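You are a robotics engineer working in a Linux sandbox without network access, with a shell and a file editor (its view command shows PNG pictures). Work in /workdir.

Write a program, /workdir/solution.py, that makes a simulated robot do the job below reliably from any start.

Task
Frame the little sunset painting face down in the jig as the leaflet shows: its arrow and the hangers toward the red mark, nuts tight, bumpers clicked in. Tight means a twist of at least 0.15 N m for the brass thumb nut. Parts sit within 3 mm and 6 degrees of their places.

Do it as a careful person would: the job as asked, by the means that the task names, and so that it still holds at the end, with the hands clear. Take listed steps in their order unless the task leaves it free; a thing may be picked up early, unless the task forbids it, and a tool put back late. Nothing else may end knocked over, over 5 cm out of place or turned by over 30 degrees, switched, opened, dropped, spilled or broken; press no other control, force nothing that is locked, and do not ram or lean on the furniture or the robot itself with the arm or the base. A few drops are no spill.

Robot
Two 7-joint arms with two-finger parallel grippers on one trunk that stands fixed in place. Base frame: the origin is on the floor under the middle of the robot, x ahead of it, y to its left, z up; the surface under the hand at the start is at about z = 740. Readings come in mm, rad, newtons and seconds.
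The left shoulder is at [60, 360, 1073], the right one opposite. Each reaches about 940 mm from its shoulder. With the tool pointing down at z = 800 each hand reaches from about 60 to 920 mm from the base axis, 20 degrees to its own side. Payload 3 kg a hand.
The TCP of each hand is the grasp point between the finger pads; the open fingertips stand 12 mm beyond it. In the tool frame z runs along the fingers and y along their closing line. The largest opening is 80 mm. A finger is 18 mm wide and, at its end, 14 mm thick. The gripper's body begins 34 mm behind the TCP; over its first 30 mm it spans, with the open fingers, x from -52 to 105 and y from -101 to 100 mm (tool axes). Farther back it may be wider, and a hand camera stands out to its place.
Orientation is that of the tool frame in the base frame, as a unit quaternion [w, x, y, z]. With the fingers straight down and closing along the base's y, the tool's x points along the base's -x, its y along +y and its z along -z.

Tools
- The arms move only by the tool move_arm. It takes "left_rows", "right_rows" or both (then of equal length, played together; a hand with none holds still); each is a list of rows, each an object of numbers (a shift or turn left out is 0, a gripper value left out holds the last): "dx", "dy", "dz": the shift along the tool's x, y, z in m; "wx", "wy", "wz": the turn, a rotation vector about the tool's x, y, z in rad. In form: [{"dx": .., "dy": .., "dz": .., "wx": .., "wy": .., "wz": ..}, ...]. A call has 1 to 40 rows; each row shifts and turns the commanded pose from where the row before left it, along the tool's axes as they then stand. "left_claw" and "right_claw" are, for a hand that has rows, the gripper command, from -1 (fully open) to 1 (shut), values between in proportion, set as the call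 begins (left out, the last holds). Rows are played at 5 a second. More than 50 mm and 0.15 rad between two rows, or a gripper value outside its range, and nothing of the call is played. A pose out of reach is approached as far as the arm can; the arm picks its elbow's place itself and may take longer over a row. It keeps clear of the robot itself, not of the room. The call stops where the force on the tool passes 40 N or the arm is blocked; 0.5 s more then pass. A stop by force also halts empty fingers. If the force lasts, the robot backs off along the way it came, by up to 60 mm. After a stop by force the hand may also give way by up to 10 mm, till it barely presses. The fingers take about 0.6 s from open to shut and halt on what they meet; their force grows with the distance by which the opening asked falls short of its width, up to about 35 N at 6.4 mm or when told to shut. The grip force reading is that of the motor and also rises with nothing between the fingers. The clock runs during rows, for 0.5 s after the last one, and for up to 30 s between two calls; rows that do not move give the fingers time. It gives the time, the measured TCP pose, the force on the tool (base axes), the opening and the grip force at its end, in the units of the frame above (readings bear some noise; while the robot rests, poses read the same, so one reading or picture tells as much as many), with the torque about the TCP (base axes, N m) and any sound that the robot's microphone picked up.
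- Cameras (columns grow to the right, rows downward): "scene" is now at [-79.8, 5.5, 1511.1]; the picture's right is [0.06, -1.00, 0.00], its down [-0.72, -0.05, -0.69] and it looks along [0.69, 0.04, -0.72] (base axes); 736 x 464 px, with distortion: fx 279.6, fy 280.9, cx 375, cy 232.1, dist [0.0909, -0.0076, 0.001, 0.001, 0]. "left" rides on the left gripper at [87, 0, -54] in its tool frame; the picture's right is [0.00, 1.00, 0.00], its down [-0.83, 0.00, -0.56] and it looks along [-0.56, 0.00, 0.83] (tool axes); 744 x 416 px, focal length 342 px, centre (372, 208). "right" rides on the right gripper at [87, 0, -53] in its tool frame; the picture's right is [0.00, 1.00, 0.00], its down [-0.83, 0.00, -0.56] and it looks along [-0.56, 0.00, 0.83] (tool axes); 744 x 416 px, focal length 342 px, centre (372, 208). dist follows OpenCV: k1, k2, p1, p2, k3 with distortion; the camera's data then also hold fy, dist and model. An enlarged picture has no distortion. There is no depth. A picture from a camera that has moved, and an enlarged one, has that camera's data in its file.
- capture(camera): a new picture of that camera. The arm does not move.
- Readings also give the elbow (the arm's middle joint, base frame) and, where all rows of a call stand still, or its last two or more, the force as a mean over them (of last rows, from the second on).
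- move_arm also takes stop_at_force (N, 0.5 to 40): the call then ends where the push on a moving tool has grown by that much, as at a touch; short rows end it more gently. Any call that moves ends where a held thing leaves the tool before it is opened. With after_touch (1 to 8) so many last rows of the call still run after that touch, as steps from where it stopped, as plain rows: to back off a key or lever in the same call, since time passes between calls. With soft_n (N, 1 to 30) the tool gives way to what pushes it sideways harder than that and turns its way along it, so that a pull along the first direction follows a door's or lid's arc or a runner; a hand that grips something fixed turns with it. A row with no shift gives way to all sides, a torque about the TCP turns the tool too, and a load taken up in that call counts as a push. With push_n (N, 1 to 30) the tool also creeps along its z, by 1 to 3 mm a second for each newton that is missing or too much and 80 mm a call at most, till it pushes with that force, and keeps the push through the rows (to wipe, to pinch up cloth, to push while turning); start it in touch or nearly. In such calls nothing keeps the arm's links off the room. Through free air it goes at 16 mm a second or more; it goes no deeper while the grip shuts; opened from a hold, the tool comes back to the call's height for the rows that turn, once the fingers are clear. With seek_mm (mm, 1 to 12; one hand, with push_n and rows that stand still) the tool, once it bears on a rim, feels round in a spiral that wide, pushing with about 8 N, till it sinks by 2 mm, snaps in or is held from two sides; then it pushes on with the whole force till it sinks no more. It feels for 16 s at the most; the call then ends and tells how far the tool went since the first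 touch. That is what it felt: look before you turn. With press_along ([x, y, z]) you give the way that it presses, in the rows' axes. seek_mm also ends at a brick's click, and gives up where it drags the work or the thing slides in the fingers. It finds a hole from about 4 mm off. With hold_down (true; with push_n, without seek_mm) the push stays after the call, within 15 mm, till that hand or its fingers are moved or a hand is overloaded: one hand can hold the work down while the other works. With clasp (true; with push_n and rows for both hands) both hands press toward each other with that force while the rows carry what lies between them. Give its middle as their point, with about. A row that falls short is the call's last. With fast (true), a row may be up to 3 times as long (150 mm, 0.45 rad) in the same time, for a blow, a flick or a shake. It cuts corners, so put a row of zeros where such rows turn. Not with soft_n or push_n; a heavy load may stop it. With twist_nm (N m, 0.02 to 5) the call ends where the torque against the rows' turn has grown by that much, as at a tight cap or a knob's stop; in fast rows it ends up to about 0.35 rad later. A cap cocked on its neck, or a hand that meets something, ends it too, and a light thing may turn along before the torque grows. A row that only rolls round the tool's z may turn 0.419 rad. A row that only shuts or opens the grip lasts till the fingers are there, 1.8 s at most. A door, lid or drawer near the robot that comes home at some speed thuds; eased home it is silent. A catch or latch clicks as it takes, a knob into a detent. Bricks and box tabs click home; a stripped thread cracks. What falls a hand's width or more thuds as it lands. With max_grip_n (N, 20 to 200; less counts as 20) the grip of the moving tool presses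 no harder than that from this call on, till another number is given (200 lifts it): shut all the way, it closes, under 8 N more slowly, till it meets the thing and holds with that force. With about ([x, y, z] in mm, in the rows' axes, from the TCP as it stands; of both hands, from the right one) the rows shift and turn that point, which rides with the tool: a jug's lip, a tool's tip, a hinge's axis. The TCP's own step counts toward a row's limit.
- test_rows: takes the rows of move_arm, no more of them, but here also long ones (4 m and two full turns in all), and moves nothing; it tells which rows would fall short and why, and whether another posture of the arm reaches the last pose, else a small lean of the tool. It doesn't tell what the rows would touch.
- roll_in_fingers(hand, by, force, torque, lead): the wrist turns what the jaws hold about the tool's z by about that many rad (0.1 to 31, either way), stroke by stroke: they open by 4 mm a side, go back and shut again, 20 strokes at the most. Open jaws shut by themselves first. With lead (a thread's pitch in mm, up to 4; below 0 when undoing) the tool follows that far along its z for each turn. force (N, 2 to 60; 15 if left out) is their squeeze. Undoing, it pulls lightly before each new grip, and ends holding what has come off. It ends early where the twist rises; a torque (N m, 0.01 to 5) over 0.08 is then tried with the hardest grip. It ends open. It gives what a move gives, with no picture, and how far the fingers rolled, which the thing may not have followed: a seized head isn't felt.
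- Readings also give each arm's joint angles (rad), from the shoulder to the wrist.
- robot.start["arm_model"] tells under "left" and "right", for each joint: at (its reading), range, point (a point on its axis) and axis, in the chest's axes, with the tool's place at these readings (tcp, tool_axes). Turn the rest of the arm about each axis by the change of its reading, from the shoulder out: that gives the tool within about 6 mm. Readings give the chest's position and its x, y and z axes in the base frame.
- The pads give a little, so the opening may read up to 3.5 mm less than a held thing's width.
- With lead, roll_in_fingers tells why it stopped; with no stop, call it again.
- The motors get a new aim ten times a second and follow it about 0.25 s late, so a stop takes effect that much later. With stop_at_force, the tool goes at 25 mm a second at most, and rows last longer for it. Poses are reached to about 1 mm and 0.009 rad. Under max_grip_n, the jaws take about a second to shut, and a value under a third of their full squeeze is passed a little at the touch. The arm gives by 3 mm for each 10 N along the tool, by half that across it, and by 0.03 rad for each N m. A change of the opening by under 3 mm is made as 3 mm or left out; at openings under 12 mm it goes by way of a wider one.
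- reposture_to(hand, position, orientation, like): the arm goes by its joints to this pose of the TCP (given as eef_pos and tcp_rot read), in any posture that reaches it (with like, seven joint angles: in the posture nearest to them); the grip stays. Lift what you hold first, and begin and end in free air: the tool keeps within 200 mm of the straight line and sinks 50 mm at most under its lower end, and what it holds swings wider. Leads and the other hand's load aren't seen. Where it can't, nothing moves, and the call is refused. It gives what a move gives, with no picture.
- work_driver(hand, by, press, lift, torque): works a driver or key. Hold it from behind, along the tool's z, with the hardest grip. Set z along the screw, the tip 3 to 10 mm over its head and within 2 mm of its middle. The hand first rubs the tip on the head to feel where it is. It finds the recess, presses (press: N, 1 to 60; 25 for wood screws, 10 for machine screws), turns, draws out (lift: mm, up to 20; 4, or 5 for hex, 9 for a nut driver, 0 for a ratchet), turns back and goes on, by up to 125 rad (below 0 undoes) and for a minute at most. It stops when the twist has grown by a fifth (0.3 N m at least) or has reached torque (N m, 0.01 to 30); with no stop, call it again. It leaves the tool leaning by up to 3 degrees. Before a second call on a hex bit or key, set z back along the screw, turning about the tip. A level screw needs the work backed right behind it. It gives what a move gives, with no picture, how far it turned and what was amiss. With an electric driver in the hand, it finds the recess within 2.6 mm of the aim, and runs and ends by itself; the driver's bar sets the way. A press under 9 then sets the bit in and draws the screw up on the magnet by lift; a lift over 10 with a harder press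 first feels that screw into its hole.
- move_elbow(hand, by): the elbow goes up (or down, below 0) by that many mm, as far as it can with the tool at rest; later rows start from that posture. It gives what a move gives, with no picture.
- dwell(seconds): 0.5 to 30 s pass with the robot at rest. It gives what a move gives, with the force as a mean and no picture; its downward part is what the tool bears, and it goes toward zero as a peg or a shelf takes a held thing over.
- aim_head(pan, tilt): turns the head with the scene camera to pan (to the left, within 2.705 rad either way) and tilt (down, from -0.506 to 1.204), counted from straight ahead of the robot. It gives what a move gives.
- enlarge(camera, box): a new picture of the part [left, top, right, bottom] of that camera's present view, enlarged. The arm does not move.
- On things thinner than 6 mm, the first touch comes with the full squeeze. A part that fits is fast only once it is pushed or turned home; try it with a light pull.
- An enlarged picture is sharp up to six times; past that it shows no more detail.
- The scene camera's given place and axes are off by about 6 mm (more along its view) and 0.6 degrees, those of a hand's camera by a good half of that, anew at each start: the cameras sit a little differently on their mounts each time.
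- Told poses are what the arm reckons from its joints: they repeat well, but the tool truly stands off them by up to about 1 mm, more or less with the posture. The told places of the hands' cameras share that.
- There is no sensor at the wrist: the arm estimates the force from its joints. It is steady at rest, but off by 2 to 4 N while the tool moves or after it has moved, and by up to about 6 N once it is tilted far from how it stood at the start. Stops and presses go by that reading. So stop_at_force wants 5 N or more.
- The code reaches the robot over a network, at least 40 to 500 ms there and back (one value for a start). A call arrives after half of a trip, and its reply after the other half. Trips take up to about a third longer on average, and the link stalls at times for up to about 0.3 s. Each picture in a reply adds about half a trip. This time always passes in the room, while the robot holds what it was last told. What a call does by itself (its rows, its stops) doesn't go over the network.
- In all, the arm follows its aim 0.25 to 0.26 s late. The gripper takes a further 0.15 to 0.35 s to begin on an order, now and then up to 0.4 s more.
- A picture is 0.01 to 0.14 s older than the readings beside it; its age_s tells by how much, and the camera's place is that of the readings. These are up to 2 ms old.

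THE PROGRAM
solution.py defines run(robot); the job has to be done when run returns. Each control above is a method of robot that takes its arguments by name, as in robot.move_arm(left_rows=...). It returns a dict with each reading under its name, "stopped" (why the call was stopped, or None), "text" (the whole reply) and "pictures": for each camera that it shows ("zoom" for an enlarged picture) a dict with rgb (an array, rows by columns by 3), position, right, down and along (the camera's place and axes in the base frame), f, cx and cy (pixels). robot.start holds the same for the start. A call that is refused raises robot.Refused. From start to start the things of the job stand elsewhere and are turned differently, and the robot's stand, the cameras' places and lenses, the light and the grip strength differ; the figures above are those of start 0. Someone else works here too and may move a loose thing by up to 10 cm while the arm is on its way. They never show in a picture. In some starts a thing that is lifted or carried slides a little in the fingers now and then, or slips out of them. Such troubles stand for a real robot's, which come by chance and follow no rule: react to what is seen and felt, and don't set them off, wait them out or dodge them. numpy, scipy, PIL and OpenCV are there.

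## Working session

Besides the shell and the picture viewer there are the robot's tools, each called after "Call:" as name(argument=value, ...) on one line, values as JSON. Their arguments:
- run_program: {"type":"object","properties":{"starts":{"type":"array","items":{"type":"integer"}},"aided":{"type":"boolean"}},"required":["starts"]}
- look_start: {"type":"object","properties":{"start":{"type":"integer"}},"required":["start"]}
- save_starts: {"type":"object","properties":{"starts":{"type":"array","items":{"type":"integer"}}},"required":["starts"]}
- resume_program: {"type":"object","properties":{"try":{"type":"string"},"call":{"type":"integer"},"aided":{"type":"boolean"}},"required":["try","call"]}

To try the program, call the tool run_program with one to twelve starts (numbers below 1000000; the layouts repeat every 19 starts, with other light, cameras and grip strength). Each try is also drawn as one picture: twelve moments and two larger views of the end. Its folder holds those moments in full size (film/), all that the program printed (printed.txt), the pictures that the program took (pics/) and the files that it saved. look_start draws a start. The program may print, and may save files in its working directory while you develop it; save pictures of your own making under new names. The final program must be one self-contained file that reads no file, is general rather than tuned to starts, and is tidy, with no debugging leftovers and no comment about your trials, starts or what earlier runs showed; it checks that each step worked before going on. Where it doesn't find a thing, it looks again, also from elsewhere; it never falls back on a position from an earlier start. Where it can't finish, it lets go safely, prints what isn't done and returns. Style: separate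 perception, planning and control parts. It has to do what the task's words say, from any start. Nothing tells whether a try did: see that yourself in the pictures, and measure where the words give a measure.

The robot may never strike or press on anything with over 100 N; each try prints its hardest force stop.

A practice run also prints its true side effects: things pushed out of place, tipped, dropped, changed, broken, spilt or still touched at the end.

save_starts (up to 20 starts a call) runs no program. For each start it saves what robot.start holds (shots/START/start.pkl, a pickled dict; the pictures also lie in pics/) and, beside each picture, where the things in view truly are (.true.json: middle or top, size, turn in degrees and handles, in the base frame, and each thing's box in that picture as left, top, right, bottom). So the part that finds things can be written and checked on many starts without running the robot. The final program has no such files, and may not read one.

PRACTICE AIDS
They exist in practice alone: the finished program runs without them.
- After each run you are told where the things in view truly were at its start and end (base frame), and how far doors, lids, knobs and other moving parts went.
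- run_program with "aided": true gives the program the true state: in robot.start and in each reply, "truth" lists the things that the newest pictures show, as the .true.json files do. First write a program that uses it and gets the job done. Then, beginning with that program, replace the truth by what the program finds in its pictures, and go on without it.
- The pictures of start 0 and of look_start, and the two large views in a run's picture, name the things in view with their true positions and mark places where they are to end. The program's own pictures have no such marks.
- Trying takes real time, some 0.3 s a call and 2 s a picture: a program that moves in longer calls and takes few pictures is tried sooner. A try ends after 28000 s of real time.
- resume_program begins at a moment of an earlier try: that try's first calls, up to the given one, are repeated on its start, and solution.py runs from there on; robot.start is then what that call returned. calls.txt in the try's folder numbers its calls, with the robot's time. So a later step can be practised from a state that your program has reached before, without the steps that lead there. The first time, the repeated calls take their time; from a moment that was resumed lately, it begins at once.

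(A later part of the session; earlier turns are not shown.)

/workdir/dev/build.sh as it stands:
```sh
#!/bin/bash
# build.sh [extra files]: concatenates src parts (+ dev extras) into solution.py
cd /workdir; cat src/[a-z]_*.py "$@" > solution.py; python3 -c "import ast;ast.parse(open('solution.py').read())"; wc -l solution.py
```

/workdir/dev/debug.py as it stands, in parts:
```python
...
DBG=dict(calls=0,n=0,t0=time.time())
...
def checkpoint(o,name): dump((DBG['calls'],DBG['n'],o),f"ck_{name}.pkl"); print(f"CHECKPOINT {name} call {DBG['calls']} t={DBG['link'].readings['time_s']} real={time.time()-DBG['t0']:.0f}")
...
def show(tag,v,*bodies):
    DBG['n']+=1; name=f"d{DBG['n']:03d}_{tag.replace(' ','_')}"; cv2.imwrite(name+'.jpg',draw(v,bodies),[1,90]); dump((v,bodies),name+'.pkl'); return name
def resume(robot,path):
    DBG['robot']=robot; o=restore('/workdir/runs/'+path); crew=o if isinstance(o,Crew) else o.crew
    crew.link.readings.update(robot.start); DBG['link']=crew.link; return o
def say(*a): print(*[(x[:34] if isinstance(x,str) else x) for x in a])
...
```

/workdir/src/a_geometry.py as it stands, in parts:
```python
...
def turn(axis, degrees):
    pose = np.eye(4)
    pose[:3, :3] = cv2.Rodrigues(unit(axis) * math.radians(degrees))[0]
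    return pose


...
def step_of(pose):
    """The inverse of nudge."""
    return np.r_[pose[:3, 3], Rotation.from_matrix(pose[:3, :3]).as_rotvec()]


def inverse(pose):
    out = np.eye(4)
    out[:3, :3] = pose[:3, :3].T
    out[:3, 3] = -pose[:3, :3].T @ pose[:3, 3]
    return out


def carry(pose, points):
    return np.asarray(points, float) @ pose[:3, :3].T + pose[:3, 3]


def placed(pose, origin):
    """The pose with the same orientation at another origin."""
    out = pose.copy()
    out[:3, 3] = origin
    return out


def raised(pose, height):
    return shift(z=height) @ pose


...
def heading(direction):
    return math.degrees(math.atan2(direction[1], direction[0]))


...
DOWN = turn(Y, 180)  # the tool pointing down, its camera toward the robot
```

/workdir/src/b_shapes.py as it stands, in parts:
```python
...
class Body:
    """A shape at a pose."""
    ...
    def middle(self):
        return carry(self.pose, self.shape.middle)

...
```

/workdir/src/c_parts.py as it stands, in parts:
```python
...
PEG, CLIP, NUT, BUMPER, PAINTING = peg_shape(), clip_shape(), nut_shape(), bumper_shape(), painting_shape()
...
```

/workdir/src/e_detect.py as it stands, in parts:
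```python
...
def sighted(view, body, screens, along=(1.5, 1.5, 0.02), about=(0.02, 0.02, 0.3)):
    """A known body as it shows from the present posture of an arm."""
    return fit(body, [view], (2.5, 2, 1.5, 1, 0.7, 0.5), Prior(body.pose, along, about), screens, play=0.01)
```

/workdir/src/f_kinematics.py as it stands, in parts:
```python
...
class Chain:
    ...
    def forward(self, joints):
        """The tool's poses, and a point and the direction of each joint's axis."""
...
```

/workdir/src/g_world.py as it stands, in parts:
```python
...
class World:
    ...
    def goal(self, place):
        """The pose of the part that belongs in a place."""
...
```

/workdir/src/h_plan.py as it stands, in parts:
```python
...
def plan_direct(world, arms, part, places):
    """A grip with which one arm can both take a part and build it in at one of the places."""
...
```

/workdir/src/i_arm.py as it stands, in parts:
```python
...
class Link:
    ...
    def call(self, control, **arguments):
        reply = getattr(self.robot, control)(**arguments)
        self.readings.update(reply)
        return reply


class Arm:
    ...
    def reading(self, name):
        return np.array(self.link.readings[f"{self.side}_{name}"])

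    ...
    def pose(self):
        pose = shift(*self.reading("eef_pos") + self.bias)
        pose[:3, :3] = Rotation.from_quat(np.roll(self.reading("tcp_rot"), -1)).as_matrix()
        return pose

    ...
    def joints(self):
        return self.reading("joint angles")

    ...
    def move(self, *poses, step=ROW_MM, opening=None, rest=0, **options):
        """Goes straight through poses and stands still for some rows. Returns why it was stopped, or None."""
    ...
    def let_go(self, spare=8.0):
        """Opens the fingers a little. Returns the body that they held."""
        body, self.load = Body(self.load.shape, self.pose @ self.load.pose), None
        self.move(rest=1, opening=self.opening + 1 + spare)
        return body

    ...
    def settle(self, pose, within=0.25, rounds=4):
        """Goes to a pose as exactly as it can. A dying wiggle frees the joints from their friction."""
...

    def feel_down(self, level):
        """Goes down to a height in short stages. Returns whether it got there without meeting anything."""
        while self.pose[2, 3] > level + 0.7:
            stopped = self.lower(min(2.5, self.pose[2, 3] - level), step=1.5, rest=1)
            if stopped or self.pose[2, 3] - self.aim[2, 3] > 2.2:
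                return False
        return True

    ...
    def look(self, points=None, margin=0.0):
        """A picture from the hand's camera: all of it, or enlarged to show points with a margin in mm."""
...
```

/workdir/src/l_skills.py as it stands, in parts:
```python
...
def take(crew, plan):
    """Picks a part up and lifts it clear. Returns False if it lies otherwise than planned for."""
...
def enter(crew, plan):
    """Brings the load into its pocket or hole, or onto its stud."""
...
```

Call:
resume_program(try="026_start2", call=455)

```text
start 2: the program ran to its end; ended at 915 s after 63 calls; force stops 0; side effects: none; picture: runs/028_start2/film.png
truly, at the start (base frame, mm): hanger frame bar middle [630.0, 457.0, 760.0], turned 2.0 degrees; drilled frame bar middle [703.0, 296.0, 760.0], turned -8.0 degrees; short frame bar middle [732.0, 371.0, 760.0], turned -1.0 degrees; short frame bar middle [732.0, 552.0, 760.0], turned -23.0 degrees; yellow bow-tie peg middle [836.0, 27.0, 746.0], turned 113.0 degrees; white canvas clip middle [830.0, -59.0, 743.0], turned -72.0 degrees; yellow bow-tie peg middle [535.0, -190.0, 754.0], turned 39.0 degrees; white canvas clip middle [499.0, 80.0, 743.0], turned -108.0 degrees; yellow bow-tie peg middle [673.0, -387.0, 746.0], turned 33.0 degrees; white canvas clip middle [512.0, 19.0, 743.0], turned 159.0 degrees; yellow bow-tie peg middle [615.0, -109.0, 754.0], turned 93.0 degrees; white canvas clip middle [571.0, -183.0, 751.0], turned 171.0 degrees; little sunset painting middle [791.0, -208.0, 780.0], turned -91.0 degrees; brass thumb nut middle [509.0, 158.0, 745.0], turned -74.0 degrees; brass thumb nut middle [833.0, 72.0, 745.0], turned 10.0 degrees; brass thumb nut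 middle [663.0, -308.0, 753.0], turned -166.0 degrees
truly, at the end (base frame, mm): hanger frame bar middle [749.0, 104.0, 772.0], turned 90.0 degrees; drilled frame bar middle [600.0, 104.0, 772.0], turned -90.0 degrees; short frame bar middle [674.0, 205.0, 772.0], turned -180.0 degrees; short frame bar middle [674.0, 4.0, 772.0], turned 0.0 degrees; yellow bow-tie peg middle [599.0, 205.0, 766.0], turned 48.0 degrees; white canvas clip middle [675.0, 6.0, 773.0], turned -1.0 degrees; yellow bow-tie peg middle [750.0, 4.0, 766.0], turned 45.0 degrees; white canvas clip middle [749.0, 105.0, 773.0], turned 91.0 degrees; yellow bow-tie peg middle [600.0, 4.0, 766.0], turned 136.0 degrees; white canvas clip middle [601.0, 103.0, 773.0], turned -92.0 degrees; yellow bow-tie peg middle [749.0, 205.0, 766.0], turned 135.0 degrees; white canvas clip middle [674.0, 204.0, 773.0], turned -179.0 degrees; little sunset painting middle [675.0, 105.0, 765.0], turned 90.0 degrees; brass thumb nut middle [509.0, 158.0, 745.0], turned -74.0 degrees; brass thumb nut middle [833.0, 72.0, 745.0], turned 10.0 degrees; brass thumb nut middle [663.0, -308.0, 753.0], turned -166.0 degrees
[5.09 0.54]
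0 -4.4 20.7 [ 4.9  -1.85] -0.03 -0.03 [ 0.1 -0.3  0.7] [ 0.43  0.22 20.55] 822.0 False snap
1 -4.4 20.4 [ 4.22 -1.39] 0.01 0.05 [4.9 0.1 1.3] [-0.18 -0.38 21.01] 832.4 False 
2 -4.41 20.2 [ 3.71 -1.08] -0.01 -0.03 [ 3.2 -3.4  2. ] [-0.23  0.63 19.91] 843.0 False 
3 -4.4 20.7 [ 3.   -0.83] 0.02 -0.02 [ 3.5 -2.1  2. ] [-0.35  0.57 19.89] 853.3 False 
4 -4.41 19.5 [ 2.35 -0.69] 0.03 -0.03 [ 3.6 -1.   1.6] [-0.28 -0.14 19.2 ] 863.5 False 
5 -4.41 20.7 [ 1.65 -1.01] 0.06 0.08 [ 2.9 -1.9  1.5] [-0.17  0.53 18.12] 873.7 False 
6 -4.4 19.5 [ 1.17 -0.87] -0.13 -0.02 [2.3 0.  1.9] [-0.21  0.78 18.09] 885.7 False 
7 -2.87 20.6 [0.51 0.13] -0.08 -0.1 [ 1.  -0.4  1.9] [ 0.2   0.18 17.79] 896.0 True 
8 -0.42 20.7 [-0.06 -4.71] -0.14 0.19 [-0.9 -1.6  0.6] [-0.4  -1.77 16.42] 903.4 True 
{'left_mean force': [-0.04, 0.83, 1.05], 'right_mean force': [1.15, -0.2, 1.27], 'fingers rolled': 3.002, 'strokes': 2} None
[ 0.58 -0.81]
CHECKPOINT nut call 518 t=914.3 real=242
```

```bash
cd /workdir; cat > dev/x12.py <<'E'
def run(robot):
    crew=resume(robot,'028_start2/ck_nut.pkl'); w=crew.world; DBG['verbose']=0
    place=('nut',1); arm=crew.left; goal=w.goal(place)
    def roll(by,step=.4,rest=0,**o):
        n=math.ceil(abs(by)/step); r=crew.link.call('move_arm',**{arm.side+'_rows':[{'wz':by/n}]*n+[{'wz':0.}]*rest},**o)
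        arm.aim=arm.pose if r['stopped'] else arm.aim@turn(Z,math.degrees(by)); return r['stopped']
    def clip():
        v=arm.look(carry(raised(goal,3),NUT.corners),20); show('nut',v); c=sighted(v,w.built['clip',1],[Body(NUT,goal)],(1,1,.02),(.02,.02,5)); return round(step_of(inverse(w.goal(('clip',1)))@c.body.pose)[5]*57.3,1)
    arm.move(rest=1,opening=32); say(arm.joints,(arm.pose-goal)[:3,3])
    roll(math.radians(heading(arm.aim[:3,1])-90)); say(arm.joints)
    arm.settle(placed(DOWN,goal[:3,3]+(0,0,15.5))); say(clip())
    T=lambda: float(arm.reading('ft_torque')[2])
    out=[]
    for k in range(4): roll(.05,rest=2); out.append(T())
    say('free',out)
    arm.move(rest=1,opening=0); say(arm.opening,arm.reading('finger_force'),T()); y0=heading(arm.pose[:3,1]); out=[]
    for k in range(26):
        roll(.05 if k<16 else .15,rest=2); out.append(f"{y0-heading(arm.pose[:3,1]):.0f}:{T():.2f}"+crew.link.readings.pop('heard',''))
    print(*out); arm.move(rest=1,opening=32); say(clip(),T())
    arm.move(rest=1,opening=0); y0=heading(arm.pose[:3,1]); out=[]
    for k in range(10):
        roll(-.05,rest=2); out.append(f"{y0-heading(arm.pose[:3,1]):.0f}:{T():.2f}"+crew.link.readings.pop('heard',''))
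    print(*out); arm.move(rest=1,opening=32); say(clip(),T())
E
dev/build.sh dev/debug.py dev/x12.py
```

```text
2132 solution.py
```

Call:
resume_program(try="028_start2", call=518)

```text
start 2: the program ran to its end; ended at 981 s after 51 calls; force stops 0; side effects: none; picture: runs/029_start2/film.png
truly, at the start (base frame, mm): hanger frame bar middle [630.0, 457.0, 760.0], turned 2.0 degrees; drilled frame bar middle [703.0, 296.0, 760.0], turned -8.0 degrees; short frame bar middle [732.0, 371.0, 760.0], turned -1.0 degrees; short frame bar middle [732.0, 552.0, 760.0], turned -23.0 degrees; yellow bow-tie peg middle [836.0, 27.0, 746.0], turned 113.0 degrees; white canvas clip middle [830.0, -59.0, 743.0], turned -72.0 degrees; yellow bow-tie peg middle [535.0, -190.0, 754.0], turned 39.0 degrees; white canvas clip middle [499.0, 80.0, 743.0], turned -108.0 degrees; yellow bow-tie peg middle [673.0, -387.0, 746.0], turned 33.0 degrees; white canvas clip middle [512.0, 19.0, 743.0], turned 159.0 degrees; yellow bow-tie peg middle [615.0, -109.0, 754.0], turned 93.0 degrees; white canvas clip middle [571.0, -183.0, 751.0], turned 171.0 degrees; little sunset painting middle [791.0, -208.0, 780.0], turned -91.0 degrees; brass thumb nut middle [509.0, 158.0, 745.0], turned -74.0 degrees; brass thumb nut middle [833.0, 72.0, 745.0], turned 10.0 degrees; brass thumb nut middle [663.0, -308.0, 753.0], turned -166.0 degrees
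truly, at the end (base frame, mm): hanger frame bar middle [750.0, 104.0, 772.0], turned 90.0 degrees; drilled frame bar middle [600.0, 104.0, 772.0], turned -90.0 degrees; short frame bar middle [674.0, 205.0, 772.0], turned -180.0 degrees; short frame bar middle [674.0, 4.0, 772.0], turned 0.0 degrees; yellow bow-tie peg middle [599.0, 204.0, 766.0], turned 47.0 degrees; white canvas clip middle [675.0, 6.0, 773.0], turned 0.0 degrees; yellow bow-tie peg middle [750.0, 4.0, 766.0], turned 45.0 degrees; white canvas clip middle [749.0, 104.0, 773.0], turned 91.0 degrees; yellow bow-tie peg middle [600.0, 4.0, 766.0], turned 136.0 degrees; white canvas clip middle [601.0, 104.0, 773.0], turned -93.0 degrees; yellow bow-tie peg middle [750.0, 205.0, 766.0], turned 135.0 degrees; white canvas clip middle [674.0, 204.0, 773.0], turned -179.0 degrees; little sunset painting middle [675.0, 105.0, 765.0], turned 91.0 degrees; brass thumb nut middle [509.0, 158.0, 745.0], turned -74.0 degrees; brass thumb nut middle [833.0, 72.0, 745.0], turned 10.0 degrees; brass thumb nut middle [663.0, -308.0, 753.0], turned -166.0 degrees
[-0.21  0.73  0.47  1.86 -0.52  0.67 -1.79] [-0.19 -1.49 16.46]
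[ 0.21  0.66  0.03  1.87 -0.03  0.61  0.28]
-8.5
free [-0.03, -0.07, -0.01, -0.06]
19.6 31.1 -0.02
3:0.09 6:0.13 8:0.14 11:0.15 14:0.19 17:0.11 20:0.11 23:0.09 26:0.01 29:-0.02 32:-0.06 35:-0.03 38:-0.09 40:0.03 43:0.17 45:0.24 54:0.05 63:0.09 72:-0.01 81:-0.09 89:0.11 97:0.12 106:0.11 114:0.03 124:-0.02 132:-0.10
-0.8 -0.09
-2:-0.28 -5:-0.28 -8:-0.20 -11:-0.16 -14:-0.10 -17:-0.09 -19:-0.05 -23:-0.01 -25:-0.02 -28:0.02
0.5 0.08
```

```bash
cd /workdir; cat > dev/x12.py <<'E'
def run(robot):
    crew=resume(robot,'028_start2/ck_nut.pkl'); w=crew.world; DBG['verbose']=0
    place=('nut',1); arm=crew.left; goal=w.goal(place)
    def roll(by,step=.4,rest=0,**o):
        n=math.ceil(abs(by)/step); r=crew.link.call('move_arm',**{arm.side+'_rows':[{'wz':by/n}]*n+[{'wz':0.}]*rest},**o)
        arm.aim=arm.pose if r['stopped'] else arm.aim@turn(Z,math.degrees(by)); return r['stopped']
    def truth(full=False):
        v=arm.look(carry(raised(goal,3),NUT.corners),8); show('nut',v); t=crew.link.readings['truth']; t=t['things'] if isinstance(t,dict) else t
        t=[x for x in t if 'nut' in x['name'] and abs(x['centre'][1]-207)<10][0]
        return t if full else t['yaw']
    arm.move(rest=1,opening=32)
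    roll(math.radians(heading(arm.aim[:3,1])-90))
    arm.settle(placed(DOWN,goal[:3,3]+(0,0,15.5))); print(truth(1))
    T=lambda: float(arm.reading('ft_torque')[2])
    for sign,n,step in ((1,10,.1),(-1,8,.1),(1,12,.1)):
        arm.move(rest=1,opening=0); y0=heading(arm.pose[:3,1]); out=[f'{truth()} {T():.2f}']
        for k in range(n):
            roll(sign*step,rest=2); out.append(f"| {y0-heading(arm.pose[:3,1]):.0f} {T():.2f} {arm.opening} n{truth():.0f}"+crew.link.readings.pop('heard',''))
        print(*out); arm.move(rest=1,opening=32); print(truth(1))
E
dev/build.sh dev/debug.py dev/x12.py
```

```text
2128 solution.py
```

Call:
resume_program(try="028_start2", call=518, aided=true)

```text
start 2: the program crashed; ended at 928 s after 6 calls; force stops 0; side effects: none; picture: runs/030_start2/film.png
truly, at the start (base frame, mm): hanger frame bar middle [630.0, 457.0, 760.0], turned 2.0 degrees; drilled frame bar middle [703.0, 296.0, 760.0], turned -8.0 degrees; short frame bar middle [732.0, 371.0, 760.0], turned -1.0 degrees; short frame bar middle [732.0, 552.0, 760.0], turned -23.0 degrees; yellow bow-tie peg middle [836.0, 27.0, 746.0], turned 113.0 degrees; white canvas clip middle [830.0, -59.0, 743.0], turned -72.0 degrees; yellow bow-tie peg middle [535.0, -190.0, 754.0], turned 39.0 degrees; white canvas clip middle [499.0, 80.0, 743.0], turned -108.0 degrees; yellow bow-tie peg middle [673.0, -387.0, 746.0], turned 33.0 degrees; white canvas clip middle [512.0, 19.0, 743.0], turned 159.0 degrees; yellow bow-tie peg middle [615.0, -109.0, 754.0], turned 93.0 degrees; white canvas clip middle [571.0, -183.0, 751.0], turned 171.0 degrees; little sunset painting middle [791.0, -208.0, 780.0], turned -91.0 degrees; brass thumb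 nut middle [509.0, 158.0, 745.0], turned -74.0 degrees; brass thumb nut middle [833.0, 72.0, 745.0], turned 10.0 degrees; brass thumb nut middle [663.0, -308.0, 753.0], turned -166.0 degrees
truly, at the end (base frame, mm): hanger frame bar middle [749.0, 104.0, 772.0], turned 90.0 degrees; drilled frame bar middle [600.0, 104.0, 772.0], turned -90.0 degrees; short frame bar middle [674.0, 205.0, 772.0], turned -180.0 degrees; short frame bar middle [674.0, 4.0, 772.0], turned 0.0 degrees; yellow bow-tie peg middle [599.0, 205.0, 766.0], turned 48.0 degrees; white canvas clip middle [675.0, 6.0, 773.0], turned -1.0 degrees; yellow bow-tie peg middle [750.0, 4.0, 766.0], turned 45.0 degrees; white canvas clip middle [749.0, 105.0, 773.0], turned 91.0 degrees; yellow bow-tie peg middle [600.0, 4.0, 766.0], turned 136.0 degrees; white canvas clip middle [601.0, 103.0, 773.0], turned -92.0 degrees; yellow bow-tie peg middle [749.0, 205.0, 766.0], turned 135.0 degrees; white canvas clip middle [674.0, 204.0, 773.0], turned -179.0 degrees; little sunset painting middle [675.0, 105.0, 765.0], turned 90.0 degrees; brass thumb nut middle [509.0, 158.0, 745.0], turned -74.0 degrees; brass thumb nut middle [833.0, 72.0, 745.0], turned 10.0 degrees; brass thumb nut middle [663.0, -308.0, 753.0], turned -166.0 degrees
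Traceback (most recent call last):
  File "solution.py", line 2122, in run
    arm.settle(placed(DOWN,goal[:3,3]+(0,0,15.5))); print(truth(1))
                                                          ~~~~~^^^
  File "solution.py", line 2118, in truth
    t=[x for x in t if 'nut' in x['name'] and abs(x['centre'][1]-207)<10][0]
      ~~~~~~~~~~~~~~~~~~~~~~~~~~~~~~~~~~~~~~~~~~~~~~~~~~~~~~~~~~~~~~~~~~~^^^
IndexError: list index out of range
```

```bash
cd /workdir; python3 - <<'E'
s=open('src/i_arm.py').read()
s=s.replace('''    def feel_down(''','''    def roll(self, angle, step=0.4, rest=0, **options):
        """Turns the tool about its z by an angle in rad. Returns why it was stopped, or None."""
        count = max(1, math.ceil(abs(angle) / step))
        rows = [{"wz": angle / count}] * count + [{"wz": 0.0}] * rest
        stopped = self.link.call("move_arm", **{f"{self.side}_rows": rows}, **options)["stopped"]
        self.aim = self.pose if stopped else self.aim @ turn(Z, math.degrees(angle))
        return stopped

    def roll_room(self):
        """How far the wrist can roll backward and forward, in rad."""
        sense = np.sign(self.chain.forward(self.joints)[2][0, 6] @ self.pose[:3, 2])
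        return np.sort(sense * (self.chain.limits[6] - self.joints[6]))

    def feel_down(''')
open('src/i_arm.py','w').write(s)
E
cat > dev/x12.py <<'E'
def run(robot):
    crew=resume(robot,'024_start2/ck_clips.pkl'); w=crew.world; DBG['verbose']=0
    place=('nut',1); arm=crew.left
    part=min((p for p in w.loose if p.shape is NUT),key=lambda p:p.middle[0])
    while True:
        plan=plan_direct(w,[arm],part,[place])
        if take(crew,plan): break
    enter(crew,plan); arm.let_go(); goal=w.goal(place); w.built[place]=Body(NUT,raised(goal,5))
    def truth(full=False):
        v=arm.look(carry(raised(goal,3),NUT.corners),8); show('nut',v); t=crew.link.readings['truth']; t=t['things'] if isinstance(t,dict) else t
        t=[x for x in t if 'nut' in x['name'] and abs(x['centre'][1]-207)<10][0]
        return t if full else t['yaw']
    T=lambda: float(arm.reading('ft_torque')[2])
    at=lambda h: placed(turn(Z,heading(arm.aim[:3,1])-90)@DOWN,goal[:3,3]+(0,0,h+15.5))
    arm.move(rest=1,opening=32); h=5
    for k in range(10):
        arm.roll(arm.roll_room()[0]+.35); arm.move(at(h)); arm.move(rest=1,opening=0); q=arm.joints[6]; t0=T()
        st=arm.roll(5.2,twist_nm=.25,rest=1); t1=T(); arm.move(rest=1,opening=32); h=max(0,h-.66); t=truth(1)
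        say(k,round(arm.joints[6]-q,2),t0,t1,t['centre'],t['yaw'],bool(st))
        if st: break
    print(t); checkpoint(crew,'nut')
    arm.roll(arm.roll_room()[0]+1.5); arm.settle(at(0))
    for sign,n,step in ((1,12,.1),(-1,7,.1)):
        arm.move(rest=1,opening=0); y0=heading(arm.pose[:3,1]); out=[f'{truth()} {T():.2f}']
        for k in range(n):
            arm.roll(sign*step,rest=2); out.append(f"| {(y0-heading(arm.pose[:3,1])+180)%360-180:.0f} {T():.2f} {arm.opening} n{truth():.0f}"+crew.link.readings.pop('heard',''))
        print(*out); arm.move(rest=1,opening=32); print(truth())
E
dev/build.sh dev/debug.py dev/x12.py
```

```text
2149 solution.py
```

Call:
resume_program(try="024_start2", call=372, aided=true)

```text
start 2: the program ran to its end; ended at 840 s after 122 calls; force stops 0; side effects: none; picture: runs/031_start2/film.png
truly, at the start (base frame, mm): hanger frame bar middle [630.0, 457.0, 760.0], turned 2.0 degrees; drilled frame bar middle [703.0, 296.0, 760.0], turned -8.0 degrees; short frame bar middle [732.0, 371.0, 760.0], turned -1.0 degrees; short frame bar middle [732.0, 552.0, 760.0], turned -23.0 degrees; yellow bow-tie peg middle [836.0, 27.0, 746.0], turned 113.0 degrees; white canvas clip middle [830.0, -59.0, 743.0], turned -72.0 degrees; yellow bow-tie peg middle [535.0, -190.0, 754.0], turned 39.0 degrees; white canvas clip middle [499.0, 80.0, 743.0], turned -108.0 degrees; yellow bow-tie peg middle [673.0, -387.0, 746.0], turned 33.0 degrees; white canvas clip middle [512.0, 19.0, 743.0], turned 159.0 degrees; yellow bow-tie peg middle [615.0, -109.0, 754.0], turned 93.0 degrees; white canvas clip middle [571.0, -183.0, 751.0], turned 171.0 degrees; little sunset painting middle [791.0, -208.0, 780.0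], turned -91.0 degrees; brass thumb nut middle [509.0, 158.0, 745.0], turned -74.0 degrees; brass thumb nut middle [833.0, 72.0, 745.0], turned 10.0 degrees; brass thumb nut middle [663.0, -308.0, 753.0], turned -166.0 degrees
truly, at the end (base frame, mm): hanger frame bar middle [749.0, 104.0, 772.0], turned 90.0 degrees; drilled frame bar middle [600.0, 104.0, 772.0], turned -90.0 degrees; short frame bar middle [675.0, 204.0, 772.0], turned -179.0 degrees; short frame bar middle [674.0, 4.0, 772.0], turned 0.0 degrees; yellow bow-tie peg middle [600.0, 204.0, 766.0], turned 47.0 degrees; white canvas clip middle [674.0, 5.0, 773.0], turned -1.0 degrees; yellow bow-tie peg middle [750.0, 4.0, 766.0], turned 45.0 degrees; white canvas clip middle [748.0, 104.0, 773.0], turned 91.0 degrees; yellow bow-tie peg middle [599.0, 4.0, 766.0], turned 137.0 degrees; white canvas clip middle [601.0, 104.0, 773.0], turned -91.0 degrees; yellow bow-tie peg middle [750.0, 205.0, 766.0], turned 135.0 degrees; white canvas clip middle [674.0, 203.0, 773.0], turned -179.0 degrees; little sunset painting middle [675.0, 104.0, 765.0], turned 90.0 degrees; brass thumb nut middle [675.0, 207.0, 784.0], turned -130.0 degrees; brass thumb nut middle [833.0, 72.0, 745.0], turned 10.0 degrees; brass thumb nut middle [663.0, -308.0, 753.0], turned -166.0 degrees
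closed 19.3 21.8 [ 0.62 -0.    0.31]
enter True [-0.11 -0.17 -0.25] 9.309323864728754 1.7
0 -4.54 -0.12 0.0 [674.0, 207.0, 789.0] -59.0 False
1 -4.54 -0.02 -0.03 [674.0, 208.0, 788.0] 12.0 False
2 -4.55 0.1 -0.03 [674.0, 208.0, 787.0] 71.0 False
3 -4.55 -0.06 0.05 [674.0, 208.0, 787.0] 146.0 False
4 -4.54 0.05 0.04 [674.0, 208.0, 786.0] -153.0 False
5 -4.55 0.0 -0.13 [674.0, 208.0, 785.0] -80.0 False
6 -4.56 -0.06 0.03 [674.0, 208.0, 785.0] -20.0 False
7 -2.17 0.02 0.0 [674.0, 207.0, 784.0] -149.0 True
{'name': 'brass thumb nut', 'centre': [674.0, 207.0, 784.0], 'size': [22.0, 22.0, 11.0], 'yaw': -149.0, 'tilt': 0, 'foot_top_z': [779.0, 790.0]}
CHECKPOINT nut call 443 t=789.6 real=215
-149.0 -0.15 | 5 0.06 19.3 n-149 | 11 0.22 19.6 n-150 | 17 0.18 20.2 n-150 | 23 0.14 20.6 n-150 | 28 0.07 20.8 n-150 | 34 0.04 20.7 n-150 | 40 0.01 20.2 n-150 | 46 -0.07 19.6 n-150 | 51 0.22 19.3 n-150 | 57 0.27 19.8 n-151 | 63 0.15 20.2 n-151 | 68 0.18 20.6 n-152
-152.0
-152.0 0.06 | -6 0.16 20.2 n-151 | -12 0.20 19.6 n-152 | -17 -0.04 19.3 n-150 | -23 -0.20 19.5 n-148 | -28 -0.18 19.5 n-142 | -34 -0.21 19.5 n-136 | -40 -0.12 19.5 n-131
-130.0
```

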